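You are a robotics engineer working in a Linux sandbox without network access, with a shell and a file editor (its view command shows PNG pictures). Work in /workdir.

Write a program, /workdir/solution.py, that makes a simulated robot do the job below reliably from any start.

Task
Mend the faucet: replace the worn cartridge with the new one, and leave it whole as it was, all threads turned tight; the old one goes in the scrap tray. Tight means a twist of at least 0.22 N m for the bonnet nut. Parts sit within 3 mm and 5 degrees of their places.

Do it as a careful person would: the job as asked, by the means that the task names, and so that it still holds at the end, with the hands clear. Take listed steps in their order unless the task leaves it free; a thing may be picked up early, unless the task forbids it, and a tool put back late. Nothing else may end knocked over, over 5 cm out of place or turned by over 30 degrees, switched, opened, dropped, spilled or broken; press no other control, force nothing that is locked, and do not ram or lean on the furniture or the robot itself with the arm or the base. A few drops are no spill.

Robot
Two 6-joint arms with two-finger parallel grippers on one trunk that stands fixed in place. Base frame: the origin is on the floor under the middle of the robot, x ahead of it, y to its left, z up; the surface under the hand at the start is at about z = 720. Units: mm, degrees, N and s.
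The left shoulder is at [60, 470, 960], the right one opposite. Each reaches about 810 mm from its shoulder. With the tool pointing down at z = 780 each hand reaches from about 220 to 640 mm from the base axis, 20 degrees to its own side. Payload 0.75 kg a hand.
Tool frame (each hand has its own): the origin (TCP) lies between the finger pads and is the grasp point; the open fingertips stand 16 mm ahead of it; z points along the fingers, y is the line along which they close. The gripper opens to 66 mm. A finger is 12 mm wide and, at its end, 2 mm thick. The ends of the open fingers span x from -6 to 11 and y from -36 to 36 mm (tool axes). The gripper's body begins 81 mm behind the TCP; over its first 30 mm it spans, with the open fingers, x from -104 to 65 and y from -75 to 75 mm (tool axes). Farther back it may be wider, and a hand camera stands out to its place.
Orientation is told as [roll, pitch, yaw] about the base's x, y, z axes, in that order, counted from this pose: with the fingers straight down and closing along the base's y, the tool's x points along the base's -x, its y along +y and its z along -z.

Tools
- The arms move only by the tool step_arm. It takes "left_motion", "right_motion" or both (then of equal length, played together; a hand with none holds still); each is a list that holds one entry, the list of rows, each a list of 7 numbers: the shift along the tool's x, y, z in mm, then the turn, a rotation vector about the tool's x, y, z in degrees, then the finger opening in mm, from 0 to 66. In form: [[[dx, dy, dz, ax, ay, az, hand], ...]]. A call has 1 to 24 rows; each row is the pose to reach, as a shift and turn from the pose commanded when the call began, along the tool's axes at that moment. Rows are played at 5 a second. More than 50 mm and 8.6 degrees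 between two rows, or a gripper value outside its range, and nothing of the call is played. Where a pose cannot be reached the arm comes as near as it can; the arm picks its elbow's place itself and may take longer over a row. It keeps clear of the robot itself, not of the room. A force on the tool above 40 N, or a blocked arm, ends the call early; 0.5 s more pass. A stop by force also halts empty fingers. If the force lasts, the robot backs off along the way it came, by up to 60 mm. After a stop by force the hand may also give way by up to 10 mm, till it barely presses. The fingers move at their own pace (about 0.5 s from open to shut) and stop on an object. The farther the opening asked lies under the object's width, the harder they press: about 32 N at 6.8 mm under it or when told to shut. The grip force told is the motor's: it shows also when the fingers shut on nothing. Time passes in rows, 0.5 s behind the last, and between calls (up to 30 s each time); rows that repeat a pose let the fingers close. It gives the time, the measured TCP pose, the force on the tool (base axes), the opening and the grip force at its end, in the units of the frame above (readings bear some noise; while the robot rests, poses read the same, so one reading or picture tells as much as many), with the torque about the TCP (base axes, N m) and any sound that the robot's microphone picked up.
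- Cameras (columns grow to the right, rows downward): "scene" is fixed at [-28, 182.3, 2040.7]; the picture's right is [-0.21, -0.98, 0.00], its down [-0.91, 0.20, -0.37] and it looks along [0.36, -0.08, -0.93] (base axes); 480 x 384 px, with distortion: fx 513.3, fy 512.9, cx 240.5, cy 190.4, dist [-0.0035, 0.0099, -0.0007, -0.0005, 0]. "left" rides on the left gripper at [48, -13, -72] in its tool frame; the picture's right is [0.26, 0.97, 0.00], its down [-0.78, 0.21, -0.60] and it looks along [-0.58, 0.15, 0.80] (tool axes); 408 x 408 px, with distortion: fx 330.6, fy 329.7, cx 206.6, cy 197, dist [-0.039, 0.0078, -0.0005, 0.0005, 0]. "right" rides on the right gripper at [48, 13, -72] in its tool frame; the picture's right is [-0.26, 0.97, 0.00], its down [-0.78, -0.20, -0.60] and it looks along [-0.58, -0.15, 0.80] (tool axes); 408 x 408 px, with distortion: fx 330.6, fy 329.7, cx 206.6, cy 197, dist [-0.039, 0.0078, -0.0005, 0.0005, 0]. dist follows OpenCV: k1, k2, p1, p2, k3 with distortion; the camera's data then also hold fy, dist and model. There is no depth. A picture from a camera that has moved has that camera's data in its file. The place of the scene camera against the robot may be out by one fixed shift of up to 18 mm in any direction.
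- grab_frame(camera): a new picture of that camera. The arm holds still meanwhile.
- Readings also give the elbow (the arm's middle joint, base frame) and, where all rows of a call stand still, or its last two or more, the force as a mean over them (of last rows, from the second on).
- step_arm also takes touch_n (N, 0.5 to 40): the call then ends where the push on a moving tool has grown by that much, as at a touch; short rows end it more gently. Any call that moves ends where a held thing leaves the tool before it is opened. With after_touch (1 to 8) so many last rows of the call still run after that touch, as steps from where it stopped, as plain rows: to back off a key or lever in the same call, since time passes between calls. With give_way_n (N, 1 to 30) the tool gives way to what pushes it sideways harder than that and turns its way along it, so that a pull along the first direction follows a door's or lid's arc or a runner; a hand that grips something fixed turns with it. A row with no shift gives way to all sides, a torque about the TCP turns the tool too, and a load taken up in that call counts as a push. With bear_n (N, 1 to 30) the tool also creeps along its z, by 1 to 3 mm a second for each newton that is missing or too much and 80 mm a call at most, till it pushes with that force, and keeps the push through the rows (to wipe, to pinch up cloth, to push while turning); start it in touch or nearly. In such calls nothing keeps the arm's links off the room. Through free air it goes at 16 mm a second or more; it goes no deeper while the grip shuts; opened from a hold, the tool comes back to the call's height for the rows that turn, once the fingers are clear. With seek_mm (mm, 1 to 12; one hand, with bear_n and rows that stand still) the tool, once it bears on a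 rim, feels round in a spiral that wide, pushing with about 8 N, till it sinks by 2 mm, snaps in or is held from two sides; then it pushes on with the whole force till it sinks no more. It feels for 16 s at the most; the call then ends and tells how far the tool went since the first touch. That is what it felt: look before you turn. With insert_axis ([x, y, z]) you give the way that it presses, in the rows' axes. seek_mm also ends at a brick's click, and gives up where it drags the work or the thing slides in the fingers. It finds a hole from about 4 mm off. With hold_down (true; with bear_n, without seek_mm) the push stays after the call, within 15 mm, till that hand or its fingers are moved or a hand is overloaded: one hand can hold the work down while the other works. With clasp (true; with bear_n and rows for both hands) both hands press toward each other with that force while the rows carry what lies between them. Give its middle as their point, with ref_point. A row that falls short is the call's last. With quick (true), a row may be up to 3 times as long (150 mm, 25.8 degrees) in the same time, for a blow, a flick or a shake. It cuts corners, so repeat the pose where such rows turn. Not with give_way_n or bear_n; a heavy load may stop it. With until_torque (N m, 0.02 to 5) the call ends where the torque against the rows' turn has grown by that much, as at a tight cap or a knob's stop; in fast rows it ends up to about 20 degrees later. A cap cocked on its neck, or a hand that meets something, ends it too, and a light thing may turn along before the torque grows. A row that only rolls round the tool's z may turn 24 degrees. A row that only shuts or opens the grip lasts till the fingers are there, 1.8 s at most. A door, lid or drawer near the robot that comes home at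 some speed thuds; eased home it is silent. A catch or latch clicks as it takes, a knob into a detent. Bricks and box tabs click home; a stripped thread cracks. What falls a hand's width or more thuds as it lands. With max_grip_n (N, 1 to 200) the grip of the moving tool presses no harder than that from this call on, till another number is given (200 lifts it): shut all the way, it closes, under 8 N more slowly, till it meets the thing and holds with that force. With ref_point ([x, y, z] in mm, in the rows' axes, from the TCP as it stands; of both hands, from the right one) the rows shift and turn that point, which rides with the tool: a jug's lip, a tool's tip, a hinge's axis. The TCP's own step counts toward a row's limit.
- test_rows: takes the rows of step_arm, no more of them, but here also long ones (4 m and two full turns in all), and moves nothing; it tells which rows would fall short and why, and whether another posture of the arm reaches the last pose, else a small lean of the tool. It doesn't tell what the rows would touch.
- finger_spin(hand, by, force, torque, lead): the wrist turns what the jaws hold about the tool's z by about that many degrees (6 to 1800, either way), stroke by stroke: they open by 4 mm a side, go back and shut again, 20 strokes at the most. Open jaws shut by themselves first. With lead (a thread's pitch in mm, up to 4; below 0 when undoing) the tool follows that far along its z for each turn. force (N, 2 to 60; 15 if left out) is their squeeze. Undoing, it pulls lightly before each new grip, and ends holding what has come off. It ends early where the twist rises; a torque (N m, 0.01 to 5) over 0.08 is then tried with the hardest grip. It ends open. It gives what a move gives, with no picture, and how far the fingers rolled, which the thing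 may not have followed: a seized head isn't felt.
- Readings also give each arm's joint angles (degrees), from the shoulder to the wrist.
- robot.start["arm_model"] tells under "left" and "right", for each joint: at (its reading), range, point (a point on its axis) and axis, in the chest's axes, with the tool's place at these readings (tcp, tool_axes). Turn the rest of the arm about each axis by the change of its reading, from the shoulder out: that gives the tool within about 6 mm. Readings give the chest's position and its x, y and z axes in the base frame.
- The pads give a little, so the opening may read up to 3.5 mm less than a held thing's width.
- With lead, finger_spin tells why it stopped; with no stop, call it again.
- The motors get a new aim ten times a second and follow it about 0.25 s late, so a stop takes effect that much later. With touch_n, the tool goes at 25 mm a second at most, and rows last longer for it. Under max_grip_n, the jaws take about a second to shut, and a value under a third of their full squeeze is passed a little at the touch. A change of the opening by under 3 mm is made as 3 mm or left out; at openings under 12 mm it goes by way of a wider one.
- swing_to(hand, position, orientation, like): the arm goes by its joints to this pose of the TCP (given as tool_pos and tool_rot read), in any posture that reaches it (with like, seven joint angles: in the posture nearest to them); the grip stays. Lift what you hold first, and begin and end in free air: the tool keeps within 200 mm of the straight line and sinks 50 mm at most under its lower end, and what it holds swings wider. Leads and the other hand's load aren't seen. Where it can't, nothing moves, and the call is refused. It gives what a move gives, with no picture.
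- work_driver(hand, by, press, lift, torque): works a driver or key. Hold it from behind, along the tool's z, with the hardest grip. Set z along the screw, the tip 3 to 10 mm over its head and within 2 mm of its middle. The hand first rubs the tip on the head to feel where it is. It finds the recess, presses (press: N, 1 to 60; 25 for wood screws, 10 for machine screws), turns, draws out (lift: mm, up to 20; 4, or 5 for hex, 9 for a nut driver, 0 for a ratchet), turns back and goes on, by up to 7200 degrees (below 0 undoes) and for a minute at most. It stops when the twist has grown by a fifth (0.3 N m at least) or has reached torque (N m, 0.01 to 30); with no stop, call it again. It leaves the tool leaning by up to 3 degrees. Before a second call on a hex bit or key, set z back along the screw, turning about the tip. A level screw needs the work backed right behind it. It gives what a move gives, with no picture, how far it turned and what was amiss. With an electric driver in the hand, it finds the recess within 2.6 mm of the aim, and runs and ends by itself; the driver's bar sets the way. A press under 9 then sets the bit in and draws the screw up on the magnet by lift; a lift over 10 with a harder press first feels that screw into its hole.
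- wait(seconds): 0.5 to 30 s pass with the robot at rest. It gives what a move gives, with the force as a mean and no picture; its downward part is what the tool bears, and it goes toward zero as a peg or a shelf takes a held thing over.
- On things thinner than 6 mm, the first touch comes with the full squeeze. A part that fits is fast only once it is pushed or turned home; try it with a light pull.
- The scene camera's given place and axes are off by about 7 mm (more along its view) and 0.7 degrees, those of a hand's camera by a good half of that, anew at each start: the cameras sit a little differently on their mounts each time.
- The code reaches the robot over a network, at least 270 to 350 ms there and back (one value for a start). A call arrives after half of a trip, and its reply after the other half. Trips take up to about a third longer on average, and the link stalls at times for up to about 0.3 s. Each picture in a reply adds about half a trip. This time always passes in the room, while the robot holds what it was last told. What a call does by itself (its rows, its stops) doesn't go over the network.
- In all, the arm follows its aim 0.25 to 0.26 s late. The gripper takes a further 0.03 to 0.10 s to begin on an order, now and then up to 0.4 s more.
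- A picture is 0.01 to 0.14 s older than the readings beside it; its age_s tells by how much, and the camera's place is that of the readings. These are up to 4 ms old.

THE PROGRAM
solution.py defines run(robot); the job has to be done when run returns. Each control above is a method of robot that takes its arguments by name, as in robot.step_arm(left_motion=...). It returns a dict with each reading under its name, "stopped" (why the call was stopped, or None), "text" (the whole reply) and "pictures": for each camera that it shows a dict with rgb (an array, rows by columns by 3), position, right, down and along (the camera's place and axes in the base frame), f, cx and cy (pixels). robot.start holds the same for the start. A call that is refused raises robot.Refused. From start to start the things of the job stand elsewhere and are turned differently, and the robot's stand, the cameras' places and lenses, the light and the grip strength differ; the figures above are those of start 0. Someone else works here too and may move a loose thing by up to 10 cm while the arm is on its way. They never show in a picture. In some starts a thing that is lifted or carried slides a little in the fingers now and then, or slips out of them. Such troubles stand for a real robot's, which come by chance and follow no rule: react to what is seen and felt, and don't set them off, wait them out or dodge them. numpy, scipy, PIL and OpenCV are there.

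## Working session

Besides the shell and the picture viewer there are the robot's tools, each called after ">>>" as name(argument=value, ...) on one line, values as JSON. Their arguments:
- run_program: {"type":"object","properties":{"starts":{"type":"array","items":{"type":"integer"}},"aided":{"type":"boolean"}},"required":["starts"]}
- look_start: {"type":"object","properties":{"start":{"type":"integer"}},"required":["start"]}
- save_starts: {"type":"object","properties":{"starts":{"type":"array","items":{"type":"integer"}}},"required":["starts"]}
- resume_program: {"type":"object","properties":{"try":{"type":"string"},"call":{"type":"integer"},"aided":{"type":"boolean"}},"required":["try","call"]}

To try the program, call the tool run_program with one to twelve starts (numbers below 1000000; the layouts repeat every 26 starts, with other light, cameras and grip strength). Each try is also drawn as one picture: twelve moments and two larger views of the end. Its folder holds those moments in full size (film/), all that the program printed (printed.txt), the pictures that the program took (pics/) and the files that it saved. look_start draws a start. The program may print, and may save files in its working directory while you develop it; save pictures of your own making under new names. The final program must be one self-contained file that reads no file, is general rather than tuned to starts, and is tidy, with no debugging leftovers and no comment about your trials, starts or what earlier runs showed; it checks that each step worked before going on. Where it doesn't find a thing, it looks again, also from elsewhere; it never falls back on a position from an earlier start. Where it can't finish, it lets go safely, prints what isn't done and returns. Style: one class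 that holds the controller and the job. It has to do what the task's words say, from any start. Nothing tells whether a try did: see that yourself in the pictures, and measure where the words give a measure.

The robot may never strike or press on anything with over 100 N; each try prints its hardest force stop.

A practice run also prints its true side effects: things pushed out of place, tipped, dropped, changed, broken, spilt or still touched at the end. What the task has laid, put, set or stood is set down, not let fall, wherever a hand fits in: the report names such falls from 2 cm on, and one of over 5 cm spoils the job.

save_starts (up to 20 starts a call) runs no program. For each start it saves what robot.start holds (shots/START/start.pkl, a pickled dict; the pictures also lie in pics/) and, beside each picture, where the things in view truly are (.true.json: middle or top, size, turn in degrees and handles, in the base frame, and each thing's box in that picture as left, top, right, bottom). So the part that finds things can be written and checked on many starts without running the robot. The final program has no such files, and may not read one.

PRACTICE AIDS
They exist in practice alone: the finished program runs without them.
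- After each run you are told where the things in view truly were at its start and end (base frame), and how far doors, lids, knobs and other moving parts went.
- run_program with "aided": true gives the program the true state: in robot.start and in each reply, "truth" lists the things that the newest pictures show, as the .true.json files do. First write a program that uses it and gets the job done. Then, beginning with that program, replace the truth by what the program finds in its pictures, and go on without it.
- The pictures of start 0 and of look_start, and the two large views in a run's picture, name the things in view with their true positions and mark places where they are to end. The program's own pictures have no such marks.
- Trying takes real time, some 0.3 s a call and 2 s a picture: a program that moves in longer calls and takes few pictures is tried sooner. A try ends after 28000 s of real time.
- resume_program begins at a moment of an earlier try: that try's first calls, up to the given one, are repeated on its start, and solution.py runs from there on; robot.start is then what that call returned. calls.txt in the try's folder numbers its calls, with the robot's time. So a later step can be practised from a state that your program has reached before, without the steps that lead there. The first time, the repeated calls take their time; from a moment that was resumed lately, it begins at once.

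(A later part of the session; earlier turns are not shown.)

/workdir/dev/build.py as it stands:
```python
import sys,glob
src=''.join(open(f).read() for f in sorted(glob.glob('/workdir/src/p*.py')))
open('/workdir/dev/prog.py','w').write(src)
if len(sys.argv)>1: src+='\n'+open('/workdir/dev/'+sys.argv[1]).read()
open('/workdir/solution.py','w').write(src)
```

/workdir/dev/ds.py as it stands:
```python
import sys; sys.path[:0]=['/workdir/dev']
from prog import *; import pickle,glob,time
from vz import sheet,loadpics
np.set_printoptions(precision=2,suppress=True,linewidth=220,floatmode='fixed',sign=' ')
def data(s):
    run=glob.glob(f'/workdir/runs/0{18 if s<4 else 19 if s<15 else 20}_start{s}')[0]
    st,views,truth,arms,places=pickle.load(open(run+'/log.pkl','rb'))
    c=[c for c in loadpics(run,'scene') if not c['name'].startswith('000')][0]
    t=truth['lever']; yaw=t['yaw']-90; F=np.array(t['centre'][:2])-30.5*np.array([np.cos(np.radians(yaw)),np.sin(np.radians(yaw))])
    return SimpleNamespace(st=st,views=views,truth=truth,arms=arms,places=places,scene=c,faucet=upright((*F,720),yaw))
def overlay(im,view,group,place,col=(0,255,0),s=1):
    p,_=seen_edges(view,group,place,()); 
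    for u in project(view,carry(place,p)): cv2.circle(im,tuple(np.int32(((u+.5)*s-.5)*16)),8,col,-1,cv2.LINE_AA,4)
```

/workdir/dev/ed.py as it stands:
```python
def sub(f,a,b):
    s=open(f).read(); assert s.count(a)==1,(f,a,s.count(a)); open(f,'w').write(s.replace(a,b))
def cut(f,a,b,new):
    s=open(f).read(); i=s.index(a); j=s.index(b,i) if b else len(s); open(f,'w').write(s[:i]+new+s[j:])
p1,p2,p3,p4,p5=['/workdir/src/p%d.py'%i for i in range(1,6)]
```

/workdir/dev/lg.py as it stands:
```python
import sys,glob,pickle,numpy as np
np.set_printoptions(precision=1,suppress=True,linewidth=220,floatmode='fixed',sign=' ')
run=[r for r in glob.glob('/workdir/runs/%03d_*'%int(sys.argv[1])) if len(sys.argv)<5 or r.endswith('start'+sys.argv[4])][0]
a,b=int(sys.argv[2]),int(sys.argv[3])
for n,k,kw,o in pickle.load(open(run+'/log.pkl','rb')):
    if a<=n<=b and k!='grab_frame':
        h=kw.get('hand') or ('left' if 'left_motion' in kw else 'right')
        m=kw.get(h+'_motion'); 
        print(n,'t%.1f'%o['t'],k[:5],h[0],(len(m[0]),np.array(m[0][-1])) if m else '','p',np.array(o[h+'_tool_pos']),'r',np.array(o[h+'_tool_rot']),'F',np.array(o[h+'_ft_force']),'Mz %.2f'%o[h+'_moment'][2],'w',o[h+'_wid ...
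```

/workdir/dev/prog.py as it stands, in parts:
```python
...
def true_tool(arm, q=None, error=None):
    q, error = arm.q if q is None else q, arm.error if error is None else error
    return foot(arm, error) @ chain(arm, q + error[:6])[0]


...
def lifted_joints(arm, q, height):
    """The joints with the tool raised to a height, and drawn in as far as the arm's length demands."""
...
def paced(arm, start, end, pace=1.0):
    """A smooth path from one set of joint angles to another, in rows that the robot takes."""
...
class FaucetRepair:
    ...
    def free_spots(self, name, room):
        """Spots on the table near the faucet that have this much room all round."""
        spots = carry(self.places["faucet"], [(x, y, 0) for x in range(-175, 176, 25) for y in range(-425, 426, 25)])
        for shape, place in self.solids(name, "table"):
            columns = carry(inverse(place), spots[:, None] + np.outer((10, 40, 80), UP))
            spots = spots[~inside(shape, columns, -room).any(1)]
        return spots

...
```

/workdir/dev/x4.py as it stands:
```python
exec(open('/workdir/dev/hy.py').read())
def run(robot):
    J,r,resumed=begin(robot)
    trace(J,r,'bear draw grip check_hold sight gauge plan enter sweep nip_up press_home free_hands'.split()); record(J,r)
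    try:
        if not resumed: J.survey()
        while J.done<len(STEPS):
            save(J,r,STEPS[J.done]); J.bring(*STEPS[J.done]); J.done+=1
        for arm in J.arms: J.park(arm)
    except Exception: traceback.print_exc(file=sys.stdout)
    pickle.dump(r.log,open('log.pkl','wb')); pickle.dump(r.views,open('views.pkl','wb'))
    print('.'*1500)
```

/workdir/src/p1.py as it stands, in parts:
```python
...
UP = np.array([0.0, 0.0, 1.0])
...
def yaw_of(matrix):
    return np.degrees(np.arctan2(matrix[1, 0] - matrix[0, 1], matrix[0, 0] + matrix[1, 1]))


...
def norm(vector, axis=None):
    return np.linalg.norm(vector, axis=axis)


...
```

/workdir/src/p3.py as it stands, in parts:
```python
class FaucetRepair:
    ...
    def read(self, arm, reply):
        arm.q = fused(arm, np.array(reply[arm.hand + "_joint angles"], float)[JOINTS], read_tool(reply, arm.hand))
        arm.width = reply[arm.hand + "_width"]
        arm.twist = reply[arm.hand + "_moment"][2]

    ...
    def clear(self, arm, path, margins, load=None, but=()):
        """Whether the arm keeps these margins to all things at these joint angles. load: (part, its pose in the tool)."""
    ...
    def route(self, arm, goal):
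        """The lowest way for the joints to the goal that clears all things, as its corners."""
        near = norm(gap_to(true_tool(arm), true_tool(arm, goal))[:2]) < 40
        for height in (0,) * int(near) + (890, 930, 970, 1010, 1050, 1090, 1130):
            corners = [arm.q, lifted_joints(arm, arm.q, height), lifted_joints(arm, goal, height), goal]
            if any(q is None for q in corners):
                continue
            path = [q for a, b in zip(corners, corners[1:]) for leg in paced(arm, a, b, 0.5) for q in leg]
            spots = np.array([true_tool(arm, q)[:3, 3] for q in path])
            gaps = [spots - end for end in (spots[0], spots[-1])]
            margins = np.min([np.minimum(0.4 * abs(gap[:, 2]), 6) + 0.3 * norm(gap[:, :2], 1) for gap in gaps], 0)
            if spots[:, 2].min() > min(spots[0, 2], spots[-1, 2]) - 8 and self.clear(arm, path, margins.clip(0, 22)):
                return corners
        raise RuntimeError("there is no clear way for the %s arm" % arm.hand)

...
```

```bash
cd /workdir/dev && cat > t8.py <<'E'
import sys; sys.argv=['x','16']
exec(open('tp.py').read())
print({k:(p[:3,3],round(yaw_of(p))) for k,p in J.places.items()})
print(arm.hand,arm.q,h2,true_tool(arm)[:3,3],true_tool(arm,h2)[:3,3],place[:3,3])
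goal=h2
for height in (890, 930, 970, 1010, 1050, 1090, 1130):
    corners = [arm.q, lifted_joints(arm, arm.q, height), lifted_joints(arm, goal, height), goal]
    if any(q is None for q in corners): print(height,[q is None for q in corners]); continue
    path = [q for a, b in zip(corners, corners[1:]) for leg in paced(arm, a, b, 0.5) for q in leg]
    spots = np.array([true_tool(arm, q)[:3, 3] for q in path])
    gaps = [spots - end for end in (spots[0], spots[-1])]
    margins = np.min([np.minimum(0.4 * abs(gap[:, 2]), 6) + 0.3 * norm(gap[:, :2], 1) for gap in gaps], 0).clip(0,22)
    bad=[(i,n,round(margins[i])) for i in range(len(path)) for n in J.places if not J.clear(arm,[path[i]],margins[i],but=tuple(k for k in J.places if k!=n))]
    print(height,len(path),bad[:6],spots[bad[0][0]] if bad else '')
E
python t8.py | cut -c1-600
```

```text
16 0.5s lever/l[ -50 -175] FAIL there is no clear way for the left arm
{'table': (array([   0.00,    0.00,  720.00]), 0), 'trunk': (array([ 0.00,  0.00,  0.00]), 0), 'faucet': (array([ 402.57,  119.57,  720.00]), -135), 'worn': (array([ 402.57,  119.57,  814.50]), -135), 'nut': (array([ 402.57,  119.57,  841.00]), -135), 'dome': (array([ 402.57,  119.57,  840.00]), -135), 'lever': (array([ 314.18,  278.67,  720.00]), 173), 'leaflet': (array([ 590.66,  228.46,  720.00]), 60), 'tray': (array([601.00, -92.00, 720.00]), -45), 'new': (array([ 578.00,   89.00,  720.00]), 32)}
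left [ 45.62  28.74  73.95   1.69  76.43  95.55] [   6.78    9.38  137.27    1.81   32.57   64.70] [ 402.57  119.57  927.00] [ 331.86  437.76  795.00] [ 331.86  437.76  720.00]
890 35 [(5, 'worn', 14), (17, 'leaflet', 22), (18, 'leaflet', 22), (19, 'leaflet', 22), (20, 'leaflet', 22), (21, 'leaflet', 18)] [ 414.48  164.13  926.86]
930 38 [(19, 'leaflet', 22), (20, 'leaflet', 22), (21, 'leaflet', 18), (22, 'leaflet', 13), (23, 'leaflet', 9), (30, 'leaflet', 8)] [ 379.75  375.38  941.88]
970 43 [(32, 'leaflet', 9), (33, 'leaflet', 10), (34, 'leaflet', 10), (35, 'leaflet', 10), (36, 'leaflet', 10), (37, 'leaflet', 9)] [ 342.53  436.46  923.79]
1010 48 [(34, 'leaflet', 11), (35, 'leaflet', 12), (36, 'leaflet', 12), (37, 'leaflet', 12), (38, 'leaflet', 12), (39, 'leaflet', 12)] [ 349.54  435.61  942.75]
1050 55 [(40, 'leaflet', 15), (41, 'leaflet', 15), (42, 'leaflet', 15), (43, 'leaflet', 15), (44, 'leaflet', 15), (45, 'leaflet', 15)] [ 360.43  434.30  936.98]
1090 61 [(46, 'leaflet', 18), (47, 'leaflet', 18), (48, 'leaflet', 18), (49, 'leaflet', 18), (50, 'leaflet', 18), (51, 'leaflet', 17)] [ 370.60  433.08  941.98]
1130 65 [(49, 'leaflet', 21), (50, 'leaflet', 21), (51, 'leaflet', 21), (52, 'leaflet', 21), (53, 'leaflet', 21), (54, 'leaflet', 20)] [ 381.69  431.75  951.68]
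```

```bash
cd /workdir && python - <<'E'
import sys; sys.path.insert(0,'dev')
from ed import *
sub(p4,'np.outer((10, 40, 80), UP)','np.outer((10, 40, 80, 160, 240), UP)')
sub(p3,'''        for height in (0,) * int(near) + (890, 930, 970, 1010, 1050, 1090, 1130):
''','''        for margin, height in itertools.product((22, 12, 4), (0,) * int(near) + (890, 930, 970, 1010, 1050, 1090, 1130)):
''')
sub(p3,'margins.clip(0, 22)','margins.clip(0, margin)')
E
python dev/build.py x4.py; python dev/tp.py 2>&1 | cut -c1-200
```

```text
0 1.4s lever/l[-125 -200] dome/l[-150  -99] nut/l[ -50 -150] worn/l[ 149   25] worn/r[  82  260] new/l~10[ 149   25] new/l nut/l dome/l lever/l
1 1.3s lever/l[-125 -200] dome/l[-175  -50] nut/l[ -50 -150] worn/l[ 149   25] worn/r[  98  254] new/l~10[ 149   25] new/l nut/l dome/l lever/l
2 1.2s lever/l[ -25 -275] dome/l[175 -50] nut/l[ 174 -175] worn/l[ 175  150] worn/r[   9  290] new/l~10[ 175  150] new/l nut/l dome/l lever/l
3 1.2s lever/l[-125 -200] dome/l[-175  -50] nut/l[ -50 -150] worn/l[149 -25] worn/r[  74  231] new/l nut/l dome/l lever/l
4 1.0s lever/l[ -75 -200] dome/l[ -75 -350] nut/l[  74 -275] worn/l[ 150  100] worn/r[   9  290] new/l nut/l dome/l lever/l
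5 0.8s lever/r[-50 150] dome/r[-100  250] nut/r[-150  375] worn/r[   9  290] new/r nut/r dome/r lever/r
6 1.3s lever/l[-100 -200] dome/l[-150  -25] nut/l[-149 -124] worn/l[ 149   25] worn/r[ 112  253] new/r~18[ 149   25] new/l nut/l dome/l lever/l
7 1.2s lever/l[ -75 -200] dome/l[ -75 -350] nut/l[  74 -275] worn/l[ 150   50] worn/r[   9  290] new/r[ 150   50] new/l nut/l dome/l lever/l
8 1.1s lever/l[ -75 -200] dome/l[ -75 -350] nut/l[  74 -275] worn/l[ 150   50] worn/r[ -8 155] new/r[ 150   50] new/l nut/l dome/l lever/l
9 1.0s lever/l[ -75 -200] dome/l[ -75 -350] nut/l[  74 -275] worn/l[ 150   50] worn/r[-48 142] new/r[ 150   50] new/l nut/l dome/l lever/l
10 1.8s lever/l[ -75 -174] dome/l[-150  -25] nut/l[-149 -124] worn/l[ 149   25] worn/r~18[   9  289] new/l~10[ 149   25] new/l nut/l dome/l lever/l
11 2.0s lever/l[-100 -200] dome/l[-150  -25] nut/l[-149 -124] worn/l[ 149   25] worn/r~26[   9  289] new/l nut/l dome/l lever/l
12 1.0s lever/l[ -50 -225] dome/l[   0 -375] nut/l[ 124 -250] worn/l[ 175  100] worn/r[  15  189] new/l nut/l dome/l lever/l
13 1.2s lever/l[-175 -249] dome/l[ -50 -150] nut/l[-150   75] worn/l[ 174   75] worn/r[ 123  246] new/l nut/l dome/l lever/l
14 1.1s lever/l[ -25 -275] dome/l[175 -50] nut/l[ 174 -175] worn/l[ 150  150] worn/r[   9  290] new/r[ 175  150] new/l nut/l dome/l lever/l
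15 2.2s lever/l[-100 -249] dome/l[ -49 -175] nut/l[-174 -350] worn/l[ 175   25] worn/r~18[ 122  238] new/l~10[ 175   75] new/l nut/l dome/l lever/l
16 2.5s lever/l[ -50 -175] dome/l[-175 -275] nut/l[ -75 -250] worn/l[ 149    0] worn/r~18[   9  289] new/l~18[ 149    0] new/l nut/l dome/l lever/l
17 1.5s lever/l[ -50 -225] dome/l[-125 -350] nut/l[  25 -400] worn/l[ 150   50] worn/r[ 106  203] new/r~19[ 150   50] new/l nut/l dome/l lever/l
18 1.7s lever/l[-125 -200] dome/l[-150  -75] nut/l[ -50 -150] worn/l[ 149   25] worn/r~18[   9  289] new/r[ 149   25] new/l nut/l dome/l lever/l
19 0.9s lever/l[-100 -200] dome/l[-150  -25] nut/l[-149 -124] worn/l[149 -50] worn/r[  84  194] new/l nut/l dome/l lever/l
20 1.5s lever/l[ -75 -174] dome/l[-175 -225] nut/l[-174 -325] worn/l[ 174   25] worn/r~18[   9  289] new/l nut/l dome/l lever/l
21 1.4s lever/l[ -25 -275] dome/l[175 -50] nut/l[ 174 -175] worn/l[ 175  125] worn/r~10[  28  181] new/r[ 175  150] new/l nut/l dome/l lever/l
22 1.2s lever/l[ -75 -200] dome/l[ -75 -350] nut/l[  74 -275] worn/l[ 150   50] worn/r[ 115  183] new/l~19[ 150   50] new/l nut/l dome/l lever/l
23 1.2s lever/l[ -75 -199] dome/l[-175 -299] nut/l[-150  -99] worn/l[174 -25] worn/r~10[ 120  243] new/r~10[174 -25] new/l nut/l dome/l lever/l
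24 2.0s lever/l[-125 -200] dome/l[ -50 -150] nut/l[-150  -75] worn/l[ 149   25] worn/r~18[   9  263] new/r~26[ 149   25] new/l nut/l dome/l lever/l
25 1.0s lever/l[ -25 -275] dome/l[175 -50] nut/l[ 174 -175] worn/l[ 175  150] worn/r[   9  290] new/l nut/l dome/l lever/l
```

>>> run_program(starts=[0,1,2,3,6,7], aided=true)

```text
start 0: the program ran to its end; ended at 987 s after 461 calls; force stops 0; side effects: none; picture: runs/031_start0/film.png
truly, at the start (base frame, mm): new cartridge middle [472.0, 15.0, 758.0], turned 68.0 degrees; trim dome middle [403.0, 120.0, 856.0], turned -45.0 degrees; faucet lever middle [381.0, 98.0, 892.0], turned -45.0 degrees; scrap tray top [529.0, -123.0, 724.0], turned 45.0 degrees; scrap tray middle [529.0, -123.0, 734.0], turned 45.0 degrees; faucet leaflet middle [621.0, 336.0, 853.0], turned -64.0 degrees
truly, at the end (base frame, mm): trim dome middle [403.0, 120.0, 856.0], turned 134.0 degrees; faucet lever middle [381.0, 99.0, 892.0], turned -46.0 degrees; worn cartridge middle [517.0, -135.0, 763.0], turned -55.0 degrees; scrap tray top [529.0, -123.0, 724.0], turned 45.0 degrees
00]
 430-430 t925 gauge  dome 0.1 | est-true [ 6.47  1.67  0.00] yaw 45/44 tilt 0/0
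=== state 430 ('lever', 'faucet')
 430-430 t925 plan  ('lever', 'faucet') left tool [ 337.36  333.26  741.16] tilt 0 -> faucet
 434-435 t938 sight l lever True | est-true [ 5.35  0.83  0.40] yaw 156/155 tilt 0/0
 438-439 t946 grip l w 43.0 hold [  -0.17    0.00  -21.24    0.68    0.25 -179.91]
 440-441 t949 check_hold l w 43.0 hold [   0.53    0.10  -21.31    1.03    0.54 -179.84] | est-true [ 4.81  0.38  0.47] yaw 156/154 tilt 0/0
 444-445 t959 check_hold l w 43.0 hold [   0.53    0.16  -21.31    1.03    0.76 -179.86] | est-true [ 7.02  0.96  0.13] yaw -135/-136 tilt 0/0
 446-450 t967 bear l most 4 used 0.0 True left -0.3 off [-0.15  0.20 -0.50  0.22  0.23 -0.11]
 445-450 t967 enter l 
   >> 455 step_arm None ['heard: snap']
 450-456 t974 bear l most 24 used 3.3 True left 7.9 off [-0.24 -0.08  7.88 -0.06 -0.05 -0.12]
 459-459 t979 gauge  lever 0.2 | est-true [ 7.07  0.93  0.00] yaw -135/-136 tilt 0/0
.............................................................................................................................................................................................................................................................................................................................................................................................................................................................................................................................................................................................................................................................................................................................................................................................................................................................................................................................................................................................................................................................................................................................................................................................................................................................................................................................................................................................................................................................................................................................................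...............

start 1: the program ran to its end; ended at 887 s after 488 calls; force stops 0; side effects: none; picture: runs/031_start1/film.png
truly, at the start (base frame, mm): new cartridge middle [480.0, 8.0, 758.0], turned -52.0 degrees; trim dome middle [403.0, 120.0, 856.0], turned -45.0 degrees; faucet lever middle [381.0, 98.0, 892.0], turned -45.0 degrees; scrap tray top [513.0, -130.0, 724.0], turned -70.0 degrees; scrap tray middle [513.0, -130.0, 734.0], turned -70.0 degrees
truly, at the end (base frame, mm): new cartridge middle [402.0, 118.0, 854.0], turned -45.0 degrees; bonnet nut middle [334.0, 260.0, 731.0], turned 68.0 degrees; trim dome middle [492.0, 280.0, 736.0], turned -114.0 degrees; faucet lever middle [321.0, 361.0, 739.0], turned -113.0 degrees; worn cartridge middle [516.0, -131.0, 763.0], turned -53.0 degrees; scrap tray top [513.0, -129.0, 724.0], turned -70.0 degrees; faucet leaflet middle [708.0, 317.0, 853.0], turned -57.0 degrees; scrap tray middle [513.0, -129.0, 734.0], turned -70.0 degrees
rue [ 0.04 -3.17  0.13] yaw -142/-22 tilt 0/0
 482-482 t879 plan  ('nut', 'faucet') left tool [ 334.04  256.83  740.93] tilt 0 -> faucet
 483-484 t881 sight l nut True | est-true [-0.30 -3.20  0.14] yaw -142/-22 tilt 0/0
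 484-484 t881 plan  ('nut', 'faucet') left tool [ 333.70  256.80  740.94] tilt 0 -> faucet
 485-486 t884 sight l nut True | est-true [ 0.11 -3.10 -0.03] yaw -142/-22 tilt 0/0
 486-486 t884 plan  ('nut', 'faucet') left tool [ 334.11  256.90  740.77] tilt 0 -> faucet
 487-488 t886 sight l nut True | est-true [-0.04 -3.19  0.09] yaw -142/-22 tilt 0/0
Trying again: the bonnet nut does not stay where it is seen
Traceback (most recent call last):
  File "solution.py", line 1451, in run
    save(J,r,STEPS[J.done]); J.bring(*STEPS[J.done]); J.done+=1
                             ~~~~~~~^^^^^^^^^^^^^^^^
  File "solution.py", line 1442, in bring
    raise RuntimeError("the %s does not get to the %s" % (NAMES[name], goal))
RuntimeError: the bonnet nut does not get to the faucet
............................................................................................................................................................................................................................................................................................................................................................................................................................................................................................................................................................................................................................................................................................................................................................................................................................................................................................................................................................................................................................................................................................................................................................................................................................................................................................................................................................................................................................................................................................................................................................

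start 2: the program ran to its end; ended at 919 s after 442 calls; force stops 2, the hardest at 41 N; side effects: faucet nut is still touched; picture: runs/031_start2/film.png
truly, at the start (base frame, mm): new cartridge middle [474.0, 20.0, 758.0], turned 44.0 degrees; trim dome middle [520.0, 150.0, 856.0], turned -90.0 degrees; faucet lever middle [489.0, 150.0, 892.0], turned -90.0 degrees; scrap tray top [510.0, -140.0, 724.0], turned -90.0 degrees; scrap tray middle [510.0, -140.0, 734.0], turned -90.0 degrees
truly, at the end (base frame, mm): new cartridge middle [518.0, 150.0, 855.0], turned -90.0 degrees; bonnet nut middle [345.0, 323.0, 760.0], turned 152.0 degrees; trim dome middle [346.0, 197.0, 736.0], turned -134.0 degrees; faucet lever middle [513.0, 427.0, 739.0], turned -96.0 degrees; worn cartridge middle [512.0, -140.0, 763.0], turned -53.0 degrees; scrap tray top [510.0, -140.0, 724.0], turned -90.0 degrees
ue left 19.7 off [ 1.91 -1.12 19.78 -0.41 -0.57 -0.10]
 418-431 t896 free_hands  
 431-431 t896 plan  ('nut', 'faucet') left tool [ 343.39  319.12  740.77] tilt 0 -> faucet
 433-434 t904 sight l nut True | est-true [ 0.97  0.52 -0.03] yaw 3/62 tilt 0/180
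 434-434 t904 plan  ('nut', 'faucet') left tool [ 345.97  325.52  740.77] tilt 0 -> faucet
 435-436 t907 sight l nut True | est-true [ 0.60 -0.78  0.98] yaw -4/62 tilt 0/180
 439-440 t916 grip l w 49.8 hold [  0.79   0.00 -22.29   0.43  -0.25 -43.73]
 441-442 check_hold RAISES the bonnet nut is not seen in the fingers
Trying again: the bonnet nut is not seen in the fingers
Traceback (most recent call last):
  File "solution.py", line 1451, in run
    save(J,r,STEPS[J.done]); J.bring(*STEPS[J.done]); J.done+=1
                             ~~~~~~~^^^^^^^^^^^^^^^^
  File "solution.py", line 1442, in bring
    raise RuntimeError("the %s does not get to the %s" % (NAMES[name], goal))
RuntimeError: the bonnet nut does not get to the faucet
............................................................................................................................................................................................................................................................................................................................................................................................................................................................................................................................................................................................................................................................................................................................................................................................................................................................................................................................................................................................................................................................................................................................................................................................................................................................................................................................................................................................................................................................................................................................................................

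start 3: the program ran to its end; ended at 1033 s after 524 calls; force stops 2, the hardest at 43 N; side effects: none; picture: runs/031_start3/film.png
truly, at the start (base frame, mm): new cartridge middle [335.0, -27.0, 758.0], turned -76.0 degrees; trim dome middle [403.0, 120.0, 856.0], turned -45.0 degrees; faucet lever middle [381.0, 98.0, 892.0], turned -45.0 degrees; scrap tray top [542.0, -99.0, 724.0], turned 151.0 degrees; scrap tray middle [542.0, -99.0, 734.0], turned 151.0 degrees; faucet leaflet middle [610.0, 411.0, 853.0], turned -47.0 degrees
truly, at the end (base frame, mm): trim dome middle [403.0, 120.0, 856.0], turned -113.0 degrees; faucet lever middle [381.0, 99.0, 892.0], turned -45.0 degrees; worn cartridge middle [544.0, -98.0, 763.0], turned -53.0 degrees; scrap tray top [542.0, -99.0, 724.0], turned 151.0 degrees; faucet leaflet middle [610.0, 411.0, 853.0], turned -47.0 degrees
14 -0.24]
 493-493 t975 gauge  dome 0.3 | est-true [-3.42 -1.03  0.00] yaw 156/157 tilt 0/0
=== state 493 ('lever', 'faucet')
 493-493 t975 plan  ('lever', 'faucet') left tool [ 346.88  348.11  741.41] tilt 0 -> faucet
 496-497 t985 sight l lever True | est-true [-2.29 -1.02  0.42] yaw 157/157 tilt 0/0
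 499-500 t992 grip l w 42.9 hold [   0.54    0.00  -20.35    0.26   -0.15 -179.88]
 501-502 t994 check_hold l w 42.9 hold [  0.42   0.07 -20.41  -0.68  -0.45 179.92] | est-true [-2.61 -1.06  0.25] yaw 157/157 tilt 0/0
 506-507 t1006 check_hold l w 42.9 hold [  0.48   0.11 -20.45  -0.78  -0.55 179.88] | est-true [-3.12 -1.80  0.51] yaw -135/-135 tilt 0/0
 508-512 t1013 bear l most 4 used 0.0 True left 0.5 off [ 0.14 -0.10  0.03  0.18 -0.01  0.01]
 507-512 t1013 enter l 
   >> 518 step_arm None ['heard: snap']
 512-519 t1021 bear l most 24 used 5.5 True left 7.3 off [ 0.03 -0.14  7.43 -0.20 -0.30  0.14]
 522-522 t1025 gauge  lever 0.3 | est-true [-2.96 -1.62  0.00] yaw -135/-135 tilt 0/0
............................................................................................................................................................................................................................................................................................................................................................................................................................................................................................................................................................................................................................................................................................................................................................................................................................................................................................................................................................................................................................................................................................................................................................................................................................................................................................................................................................................................................................................................................................................................................................

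start 6: the program ran to its end; ended at 1024 s after 501 calls; force stops 1, the hardest at 40 N; side effects: none; picture: runs/031_start6/film.png
truly, at the start (base frame, mm): new cartridge middle [462.0, -9.0, 758.0], turned -175.0 degrees; trim dome middle [403.0, 120.0, 856.0], turned -45.0 degrees; faucet lever middle [381.0, 98.0, 892.0], turned -45.0 degrees; scrap tray top [502.0, -139.0, 724.0], turned -136.0 degrees; scrap tray middle [502.0, -139.0, 734.0], turned -136.0 degrees; faucet leaflet middle [563.0, 420.0, 853.0], turned -47.0 degrees
truly, at the end (base frame, mm): trim dome middle [403.0, 120.0, 856.0], turned -113.0 degrees; faucet lever middle [381.0, 99.0, 892.0], turned -45.0 degrees; worn cartridge middle [506.0, -135.0, 763.0], turned -53.0 degrees; scrap tray top [502.0, -139.0, 724.0], turned -136.0 degrees; faucet leaflet middle [563.0, 420.0, 853.0], turned -47.0 degrees
22 -0.19 -0.13]
 463-463 t954 gauge  dome -0.0 | est-true [-8.98  0.94  0.00] yaw 154/157 tilt 0/0
=== state 463 ('lever', 'faucet')
 463-463 t954 plan  ('lever', 'faucet') left tool [ 323.45  333.02  741.13] tilt 0 -> faucet
 467-468 t966 sight l lever True | est-true [-9.06  0.71  0.29] yaw 153/153 tilt 0/0
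 471-472 t974 grip l w 43.1 hold [  0.37   0.00 -21.40  -1.04   0.08 179.95]
 473-474 t976 check_hold l w 43.1 hold [  1.10  -0.13 -21.59  -1.75   0.46 179.87] | est-true [-8.48 -0.20 -0.50] yaw 153/153 tilt 1/0
 478-479 t988 check_hold l w 43.1 hold [  1.06   0.09 -21.62  -1.52  -0.35 179.81] | est-true [-8.68  0.87 -0.49] yaw -135/-135 tilt 1/0
 483-488 t1002 bear l most 4 used 1.5 True left 0.3 off [-0.99  0.19  0.25  0.12  0.29 -0.13]
 479-488 t1002 enter l 
   >> 495 step_arm None ['heard: snap']
 488-496 t1012 bear l most 24 used 5.5 True left 7.4 off [-0.01 -0.22  7.80 -0.32 -0.40 -0.15]
 499-499 t1016 gauge  lever 0.1 | est-true [-8.54  0.37  0.00] yaw -135/-135 tilt 0/0
............................................................................................................................................................................................................................................................................................................................................................................................................................................................................................................................................................................................................................................................................................................................................................................................................................................................................................................................................................................................................................................................................................................................................................................................................................................................................................................................................................................................................................................................................................................................................................

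start 7: the program ran to its end; ended at 918 s after 442 calls; force stops 1, the hardest at 45 N; side effects: none; picture: runs/031_start7/film.png
truly, at the start (base frame, mm): new cartridge middle [459.0, -122.0, 758.0], turned -148.0 degrees; trim dome middle [420.0, 50.0, 856.0], turned -90.0 degrees; faucet lever middle [389.0, 50.0, 892.0], turned -90.0 degrees; scrap tray top [410.0, -240.0, 724.0], turned -90.0 degrees; scrap tray middle [410.0, -240.0, 734.0], turned -90.0 degrees
truly, at the end (base frame, mm): trim dome middle [420.0, 50.0, 856.0], turned -100.0 degrees; faucet lever middle [389.0, 50.0, 892.0], turned -90.0 degrees; worn cartridge middle [416.0, -239.0, 763.0], turned -57.0 degrees; scrap tray top [410.0, -240.0, 724.0], turned -90.0 degrees; scrap tray middle [410.0, -240.0, 734.0], turned -90.0 degrees
4  0.27]
 407-407 t853 gauge  dome 0.0 | est-true [-3.85 -2.44  0.00] yaw 171/170 tilt 0/0
=== state 407 ('lever', 'faucet')
 407-407 t853 plan  ('lever', 'faucet') left tool [ 491.38  246.98  741.60] tilt 0 -> faucet
 410-411 t862 sight l lever True | est-true [-2.22 -1.93  0.48] yaw 151/152 tilt 0/0
 413-414 t870 grip l w 43.0 hold [  0.39   0.00 -21.09   0.03  -0.20 179.92]
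 415-416 t872 check_hold l w 43.0 hold [   1.74   -0.13  -20.83    1.58   -0.51 -178.87] | est-true [-1.82 -2.94 -0.01] yaw 152/152 tilt 1/0
 419-420 t881 check_hold l w 43.0 hold [   1.09   -0.03  -20.59    0.26    0.03 -178.55] | est-true [-3.24 -2.67 -0.56] yaw -179/-180 tilt 1/1
 426-429 t896 bear l most 4 used 0.0 True left 0.0 off [-0.48  0.76  0.29  0.16  0.23  0.05]
 420-429 t896 enter l 
   >> 436 step_arm None ['heard: snap']
 429-437 t906 bear l most 24 used 8.1 True left 5.9 off [ 0.19  0.31  6.25 -0.30 -0.29  0.12]
 440-440 t910 gauge  lever 0.2 | est-true [-3.35 -2.53  0.00] yaw -180/-180 tilt 0/0
............................................................................................................................................................................................................................................................................................................................................................................................................................................................................................................................................................................................................................................................................................................................................................................................................................................................................................................................................................................................................................................................................................................................................................................................................................................................................................................................................................................................................................................................................................................................................................
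```

```bash
cd /workdir && for s in 0 3 6 7; do echo == $s; grep -E "Trying|RAISES|draw|stopped in|press_home|nip_up|thud" runs/031_start$s/printed.txt | cut -c1-130; done; echo == 1; grep -m6 -A3 "state.*'nut', 'faucet'" runs/031_start1/printed.txt | cut -c1-200; python dev/lg.py 31 480 488 1 | cut -c1-200; echo == 2; grep -vE "^\.\.|plan" runs/031_start2/printed.txt | sed -n '/state.*nut.*table/,/state.*worn/p;/state.*nut.*faucet/,+12p' | cut -c1-200
```

```text
== 0
  36-44 t111 draw l 20 True
  71-79 t172 draw l 16 True
 134-142 t319 draw l 14 True
 168-186 t397 draw l 37 True
   >> 390 step_arm stopped in row 16 (left hand): the torque grew by the amount asked; the commanded pose is now the measured one 
 390-394 t854 nip_up l True twist 0.53
== 3
  36-44 t108 draw l 22 True
  71-78 t165 draw l 15 True
 126-133 t288 draw l 13 True
 156-173 t349 draw l 37 True
Trying again: the scrap tray is not to be seen
Trying again: the scrap tray is not to be seen
Trying again: the scrap tray is not to be seen
   >> 380 step_arm stopped in row 1 (left hand): the force on the tool passed its limit at 43 N (the readings are from after the s
   >> 381 step_arm stopped in row 3 (left hand): the force on the tool passed its limit at 43 N (the readings are from after the s
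   >> 451 step_arm stopped in row 24 (left hand): the torque grew by the amount asked; the commanded pose is now the measured one 
 451-461 t920 nip_up l True twist 0.60
== 6
  35-44 t109 draw l 20 True
  73-80 t172 draw l 15 True
 132-139 t302 draw l 13 True
 171-190 t394 draw l 39 True
   >> 322 step_arm stopped in row 2 (left hand): the force on the tool passed its limit at 40 N (the readings are from after the s
Trying again: the bonnet nut can't be put in place as it is held
   >> 423 step_arm stopped in row 22 (left hand): the torque grew by the amount asked; the commanded pose is now the measured one 
 423-427 t893 nip_up l True twist 0.57
== 7
  36-44 t113 draw l 22 True
  68-76 t166 draw l 16 True
 121-127 t285 draw l 12 True
 150-161 t342 draw l 37 True
   >> 292 step_arm stopped in row 2 (left hand): the force on the tool passed its limit at 45 N (the readings are from after the s
   >> 363 step_arm stopped in row 20 (left hand): the torque grew by the amount asked; the commanded pose is now the measured one 
 363-369 t788 nip_up l True twist 0.55
== 1
=== state 355 ('nut', 'faucet')
 355-355 t694 plan  ('nut', 'faucet') left tool [ 334.18  256.77  740.98] tilt 0 -> faucet
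 357-358 t700 sight l nut True | est-true [-0.07 -3.10  0.13] yaw -142/-22 tilt 0/0
 358-358 t700 plan  ('nut', 'faucet') left tool [ 333.93  256.90  740.93] tilt 0 -> faucet
481 t878.7 step_ l (5, array([-0.1, -0.1,  0.0,  0.0, -0.0, -0.0, 66.0])) p [ 354.7  242.7  830.7] r [-6.9  1.2 64.2] F [-2.9  1.5 -0.3] Mz 0.02 w 66.0 
483 t881.3 step_ l (5, array([-0.0, -0.0,  0.0,  0.0, -0.0, -0.0, 66.0])) p [ 356.1  244.1  831.1] r [-6.9  1.2 64.2] F [-6.0  3.4 -2.8] Mz -0.03 w 66.0 
485 t883.8 step_ l (5, array([ 0.2,  0.3, -0.0, -0.0,  0.0,  0.0, 66.0])) p [ 357.0  243.6  829.1] r [-7.0  1.2 64.3] F [ 2.4 -1.2 -0.2] Mz -0.02 w 66.0 
487 t886.4 step_ l (5, array([-0.3, -0.3,  0.2,  0.0, -0.0,  0.0, 66.0])) p [ 355.1  244.7  828.9] r [-6.7  1.2 64.2] F [ 1.8 -1.4 -0.9] Mz -0.05 w 66.0 
== 2
=== state 91 ('nut', 'table')
  94-94 t197 gauge  nut -0.1 | est-true [-3.63 -4.69  0.20] yaw -180/-180 tilt 0/0
  96-96 t203 sweep l [-120, 190]
  98-99 t209 grip l w 49.4 hold [ -0.26   0.00 -20.25  -0.20  -0.28   9.92]
 102-103 t222 grip l w 50.1 hold [ -0.61   0.00 -21.93  -0.08  -0.27   9.86]
 106-107 t235 grip l w 49.0 hold [ -0.51   0.00 -22.47  -0.12  -0.38   9.81]
 111-112 t251 grip l w 50.1 hold [  0.48   0.00 -23.46  -0.22  -0.50  10.13]
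 116-117 t266 grip l w 49.1 hold [ -0.72   0.00 -23.32  -0.23  -0.57  10.10]
 121-122 t278 grip l w 50.3 hold [ -1.13   0.00 -22.44   1.44  -0.62 179.99]
 122-129 t287 draw l 14 True
 130-131 t290 check_hold l w 50.3 hold [ -0.69   0.04 -17.85   0.57  -0.87 179.39] | est-true [-3.26 -4.67  0.47] yaw 179/-71 tilt 1/1
 134-135 t300 check_hold l w 50.3 hold [ -0.75   0.06 -17.85   0.66  -0.87 178.25] | est-true [-1.47 -3.07  0.42] yaw -150/-39 tilt 0/0
 136-144 t313 bear l most 3 used 3.0 True left 19.6 off [ 1.64 -1.00 19.82 -0.37 -0.44 -0.12]
 146-147 t317 sight l nut True | est-true [-1.83 -3.72  0.71] yaw -158/-38 tilt 0/0
=== state 147 ('worn', 'tray')
=== state 325 ('nut', 'faucet')
 327-328 t670 sight l nut True | est-true [-2.23 -3.04  0.59] yaw 17/-43 tilt 0/0
   >> 331 step_arm stopped in row 8 (left hand): the force on the tool passed its limit at 40 N (the readings are from after the stop); the commanded pose is now the measured one ['stopped in row 8 (l
 333-334 t687 sight l nut True | est-true [-2.66 -3.71  0.50] yaw 17/-43 tilt 0/0
 337-338 t695 grip l w 49.9 hold [ -6.53   0.00 -18.45   5.65  35.46  16.57]
 339-340 t698 check_hold l w 49.9 hold [ -6.19  -0.09 -18.48   5.41  35.23  16.74] | est-true [-2.68 -3.77 -0.27] yaw 17/-43 tilt 1/0
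Trying again: the bonnet nut can't be put in place as it is held
 340-341 free_hands RAISES there is no clear way for the left arm
Trying again: there is no clear way for the left arm
 341-342 free_hands RAISES there is no clear way for the left arm
Trying again: there is no clear way for the left arm
 342-343 free_hands RAISES there is no clear way for the left arm
Trying again: there is no clear way for the left arm
```

```bash
cd /workdir && python - <<'E'
import pickle,numpy as np
L=pickle.load(open('runs/031_start1/log.pkl','rb'))
for n,k,kw,o in L:
    if n in (356,357,359): print(n,o['text'][:900])
L=pickle.load(open('runs/031_start2/log.pkl','rb'))
for n,k,kw,o in L:
    if 326<=n<=336 and k!='grab_frame': print(n,o['left_joint angles'],o['left_tool_pos'],o['left_tool_rot'],o['left_ft_force'],o['stopped'])
st=pickle.load(open('shots/1/start.pkl','rb')); print(st['arm_model']['left']['range'])
E
grep -vE "^\.\." runs/031_start2/printed.txt | sed -n '/state.*nut.*faucet/,+7p' | cut -c1-200;  grep -vE "^\.\." runs/031_start6/printed.txt | sed -n '/state.*nut.*faucet/,+16p' | cut -c1-200
```

```text
356 t: 698.0
left_tool_pos: [348.6, 253.8, 927.4]
left_tool_rot: [-7.3, 1.1, 64.7]
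left_ft_force: [0.9, -0.2, -0.2]
left_moment: [-0.08, -0.06, 0.01]
left_width: 66.0
left_finger_force: 0.1
left_joint angles: [37.1, 1.3, 0.0, 115.1, -0.5, 56.3, 102.1]
left_elbow: [113.0, 430.1, 1258.9]
right_tool_pos: [258.6, -496.9, 1062.2]
right_tool_rot: [-2.9, 0.3, 2.3]
right_ft_force: [0.4, -0.1, -0.1]
right_moment: [0.01, 0.0, -0.02]
right_width: 66.0
right_finger_force: 0.1
right_joint angles: [-4.8, -30.2, 0.0, 117.9, -2.9, 92.4, -7.3]
right_elbow: [-39.0, -462.0, 1249.0]
left joints allow a turn about the tool's z of: [270.0, -70.0]
chest position: [-0.1, -0.1, 960.0]
chest axes: [[1.0, 0.0, 0.0], [0.0, 1.0, 0.0], [0.0, 0.0, 1.0]]
357 t: 700.2
left_tool_pos: [358.8, 244.1, 830.3]
left_tool_rot: [-7.3, 1.1, 64.6]
left_ft_force: [2.4, -1.2, -0.1]
left_moment: [0.24, 0.22, -0.01]
left_width: 66.0
left_finger_force: 0.1
left_joint angles: [37.3, 14.4, 0.0, 119.3, -0.6, 39.0, 102.4]
left_elbow: [165.0, 390.0, 1236.0]
right_tool_pos: [258.6, -496.9, 1062.2]
right_tool_rot: [-2.9, 0.3, 2.3]
right_ft_force: [0.5, 0.2, -0.1]
right_moment: [0.02, -0.02, 0.02]
right_width: 66.0
right_finger_force: 0.1
right_joint angles: [-4.8, -30.2, 0.0, 117.9, -2.9, 92.4, -7.3]
right_elbow: [-39.0, -462.0, 1249.0]
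left joints allow a turn about the tool's z of: [270.0, -70.0]
chest position: [-0.1, -0.1, 960.0]
chest axes: [[1.0, 0.0, 0.0], [0.0, 1.0, 0.0], [0.0, 0.0, 1.0]]
359 t: 702.8
left_tool_pos: [355.4, 244.2, 829.4]
left_tool_rot: [-6.8, 1.2, 64.6]
left_ft_force: [2.8, -3.7, -2.5]
left_moment: [0.15, 0.08, -0.09]
left_width: 66.0
left_finger_force: 0.2
left_joint angles: [37.6, 14.3, 0.0, 119.7, -0.4, 39.1, 102.5]
left_elbow: [164.0, 390.0, 1235.9]
right_tool_pos: [258.6, -496.9, 1062.2]
right_tool_rot: [-2.9, 0.3, 2.3]
right_ft_force: [0.1, 0.5, -0.3]
right_moment: [-0.01, -0.01, 0.02]
right_width: 66.0
right_finger_force: 0.1
right_joint angles: [-4.8, -30.2, 0.0, 117.9, -2.9, 92.4, -7.3]
right_elbow: [-39.0, -462.0, 1249.0]
left joints allow a turn about the tool's z of: [270.0, -70.0]
chest position: [-0.1, -0.1, 960.0]
chest axes: [[1.0, 0.0, 0.0], [0.0, 1.0, 0.0], [0.0, 0.0, 1.0]]
326 [28.0, 2.2, 0.0, 121.5, -1.4, 55.9, 8.4] [346.1, 322.1, 891.4] [1.1, -0.7, -20.4] [-1.1, -0.4, -1.2] None
327 [28.0, 16.0, 0.0, 126.9, -1.4, 36.7, 8.4] [346.2, 321.2, 793.1] [0.8, -0.6, -20.6] [3.1, -0.7, -0.4] None
329 [28.0, 2.2, 0.0, 121.3, -1.4, 55.8, 8.5] [347.6, 321.4, 892.1] [1.1, -0.9, -20.3] [-0.1, 0.0, -0.9] None
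330 [36.1, 6.0, 0.0, 125.9, -51.3, 26.4, 77.4] [431.8, 284.3, 890.7] [0.7, -36.4, -1.4] [1.3, -1.3, -1.9] None
331 [36.6, 16.8, 0.0, 127.9, -80.4, 22.2, 109.9] [436.5, 283.4, 826.8] [0.8, -37.6, -0.4] [2.8, -1.3, -5.5] stopped in row 8 (left hand): the force on the tool passed its limit at 40 N (the readings are from after the stop); the commanded pose is now the measured one
332 [36.6, 16.8, 0.0, 127.9, -79.8, 22.2, 109.4] [436.2, 283.6, 826.7] [0.9, -37.5, -0.3] [-0.2, 0.4, -1.5] None
333 [36.2, 22.4, 0.0, 129.1, -96.2, 19.9, 126.2] [429.5, 283.2, 789.1] [0.0, -36.0, -1.1] [-1.4, 0.7, -0.7] None
335 [36.3, 27.8, 0.0, 128.1, -107.3, 20.8, 138.2] [430.8, 281.5, 761.7] [0.1, -35.9, -1.1] [-0.3, -0.4, -0.9] None
336 [36.1, 32.0, 0.0, 127.7, -114.7, 21.9, 146.2] [429.2, 284.3, 738.9] [0.5, -35.4, -1.1] [-2.9, 2.9, 0.1] None
[[-175.0, 175.0], [-104.0, 70.0], [0.0, 0.0], [2.0, 178.0], [-175.0, 175.0], [-105.0, 126.0], [-175.0, 175.0]]
=== state 325 ('nut', 'faucet')
 325-325 t662 plan  ('nut', 'faucet') left tool [ 343.17  319.28  741.51] tilt 0 -> faucet
 327-328 t670 sight l nut True | est-true [-2.23 -3.04  0.59] yaw 17/-43 tilt 0/0
 328-328 t670 plan  ('nut', 'faucet') left tool [ 430.89  284.95  739.48] tilt 36 -> [341.44  -4.60  45.00]
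   >> 331 step_arm stopped in row 8 (left hand): the force on the tool passed its limit at 40 N (the readings are from after the stop); the commanded pose is now the measured one ['stopped in row 8 (l
 333-334 t687 sight l nut True | est-true [-2.66 -3.71  0.50] yaw 17/-43 tilt 0/0
 337-338 t695 grip l w 49.9 hold [ -6.53   0.00 -18.45   5.65  35.46  16.57]
 339-340 t698 check_hold l w 49.9 hold [ -6.19  -0.09 -18.48   5.41  35.23  16.74] | est-true [-2.68 -3.77 -0.27] yaw 17/-43 tilt 1/0
=== state 329 ('nut', 'faucet')
 329-329 t660 plan  ('nut', 'faucet') left tool [ 394.01  368.60  740.84] tilt 0 -> faucet
 332-333 t672 sight l nut False
 335-336 t678 sight l nut True | est-true [-8.43  1.85  0.57] yaw 20/141 tilt 0/0
 336-336 t678 plan  ('nut', 'faucet') left tool [ 352.34  434.62  741.22] tilt 10 -> [305.66  -2.83   0.00]
 339-340 t690 sight l nut True | est-true [-8.64  1.37  0.22] yaw 20/141 tilt 0/0
 342-343 t697 grip l w 49.3 hold [  3.27   0.00 -20.52 -14.06  -2.89 154.55]
 344-345 t700 check_hold l w 49.3 hold [  1.30  -0.02 -20.65 -13.38  -2.40 154.48] | est-true [-8.30  1.34  0.11] yaw 20/140 tilt 1/0
Trying again: the bonnet nut can't be put in place as it is held
 351-359 t726 bear l most 3 used 3.0 True left 18.4 off [ 1.28  0.28 18.98 -0.02 -0.38  0.35]
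 345-361 t730 free_hands  
 361-361 t730 plan  ('nut', 'faucet') left tool [ 395.36  368.69  739.97] tilt 0 -> faucet
 362-363 t735 sight l nut True | est-true [-8.91  1.97  0.08] yaw 107/-133 tilt 0/0
 365-366 t742 grip l w 49.3 hold [   0.82    0.00  -21.03    0.06    0.36 -137.74]
 367-368 t744 check_hold l w 49.3 hold [   1.10   -0.17  -20.90   -0.07    0.27 -137.56] | est-true [-9.02  1.83 -0.47] yaw 107/-133 tilt 0/0
 373-374 t762 check_hold l w 49.3 hold [   1.10   -0.18  -20.99   -0.23    0.25 -137.51] | est-true [-8.70  0.56  0.01] yaw -92/28 tilt 0/0
 376-384 t777 bear l most 4 used 3.3 True left 0.9 off [-0.08 -0.33  1.39 -0.07 -0.18  0.04]
```

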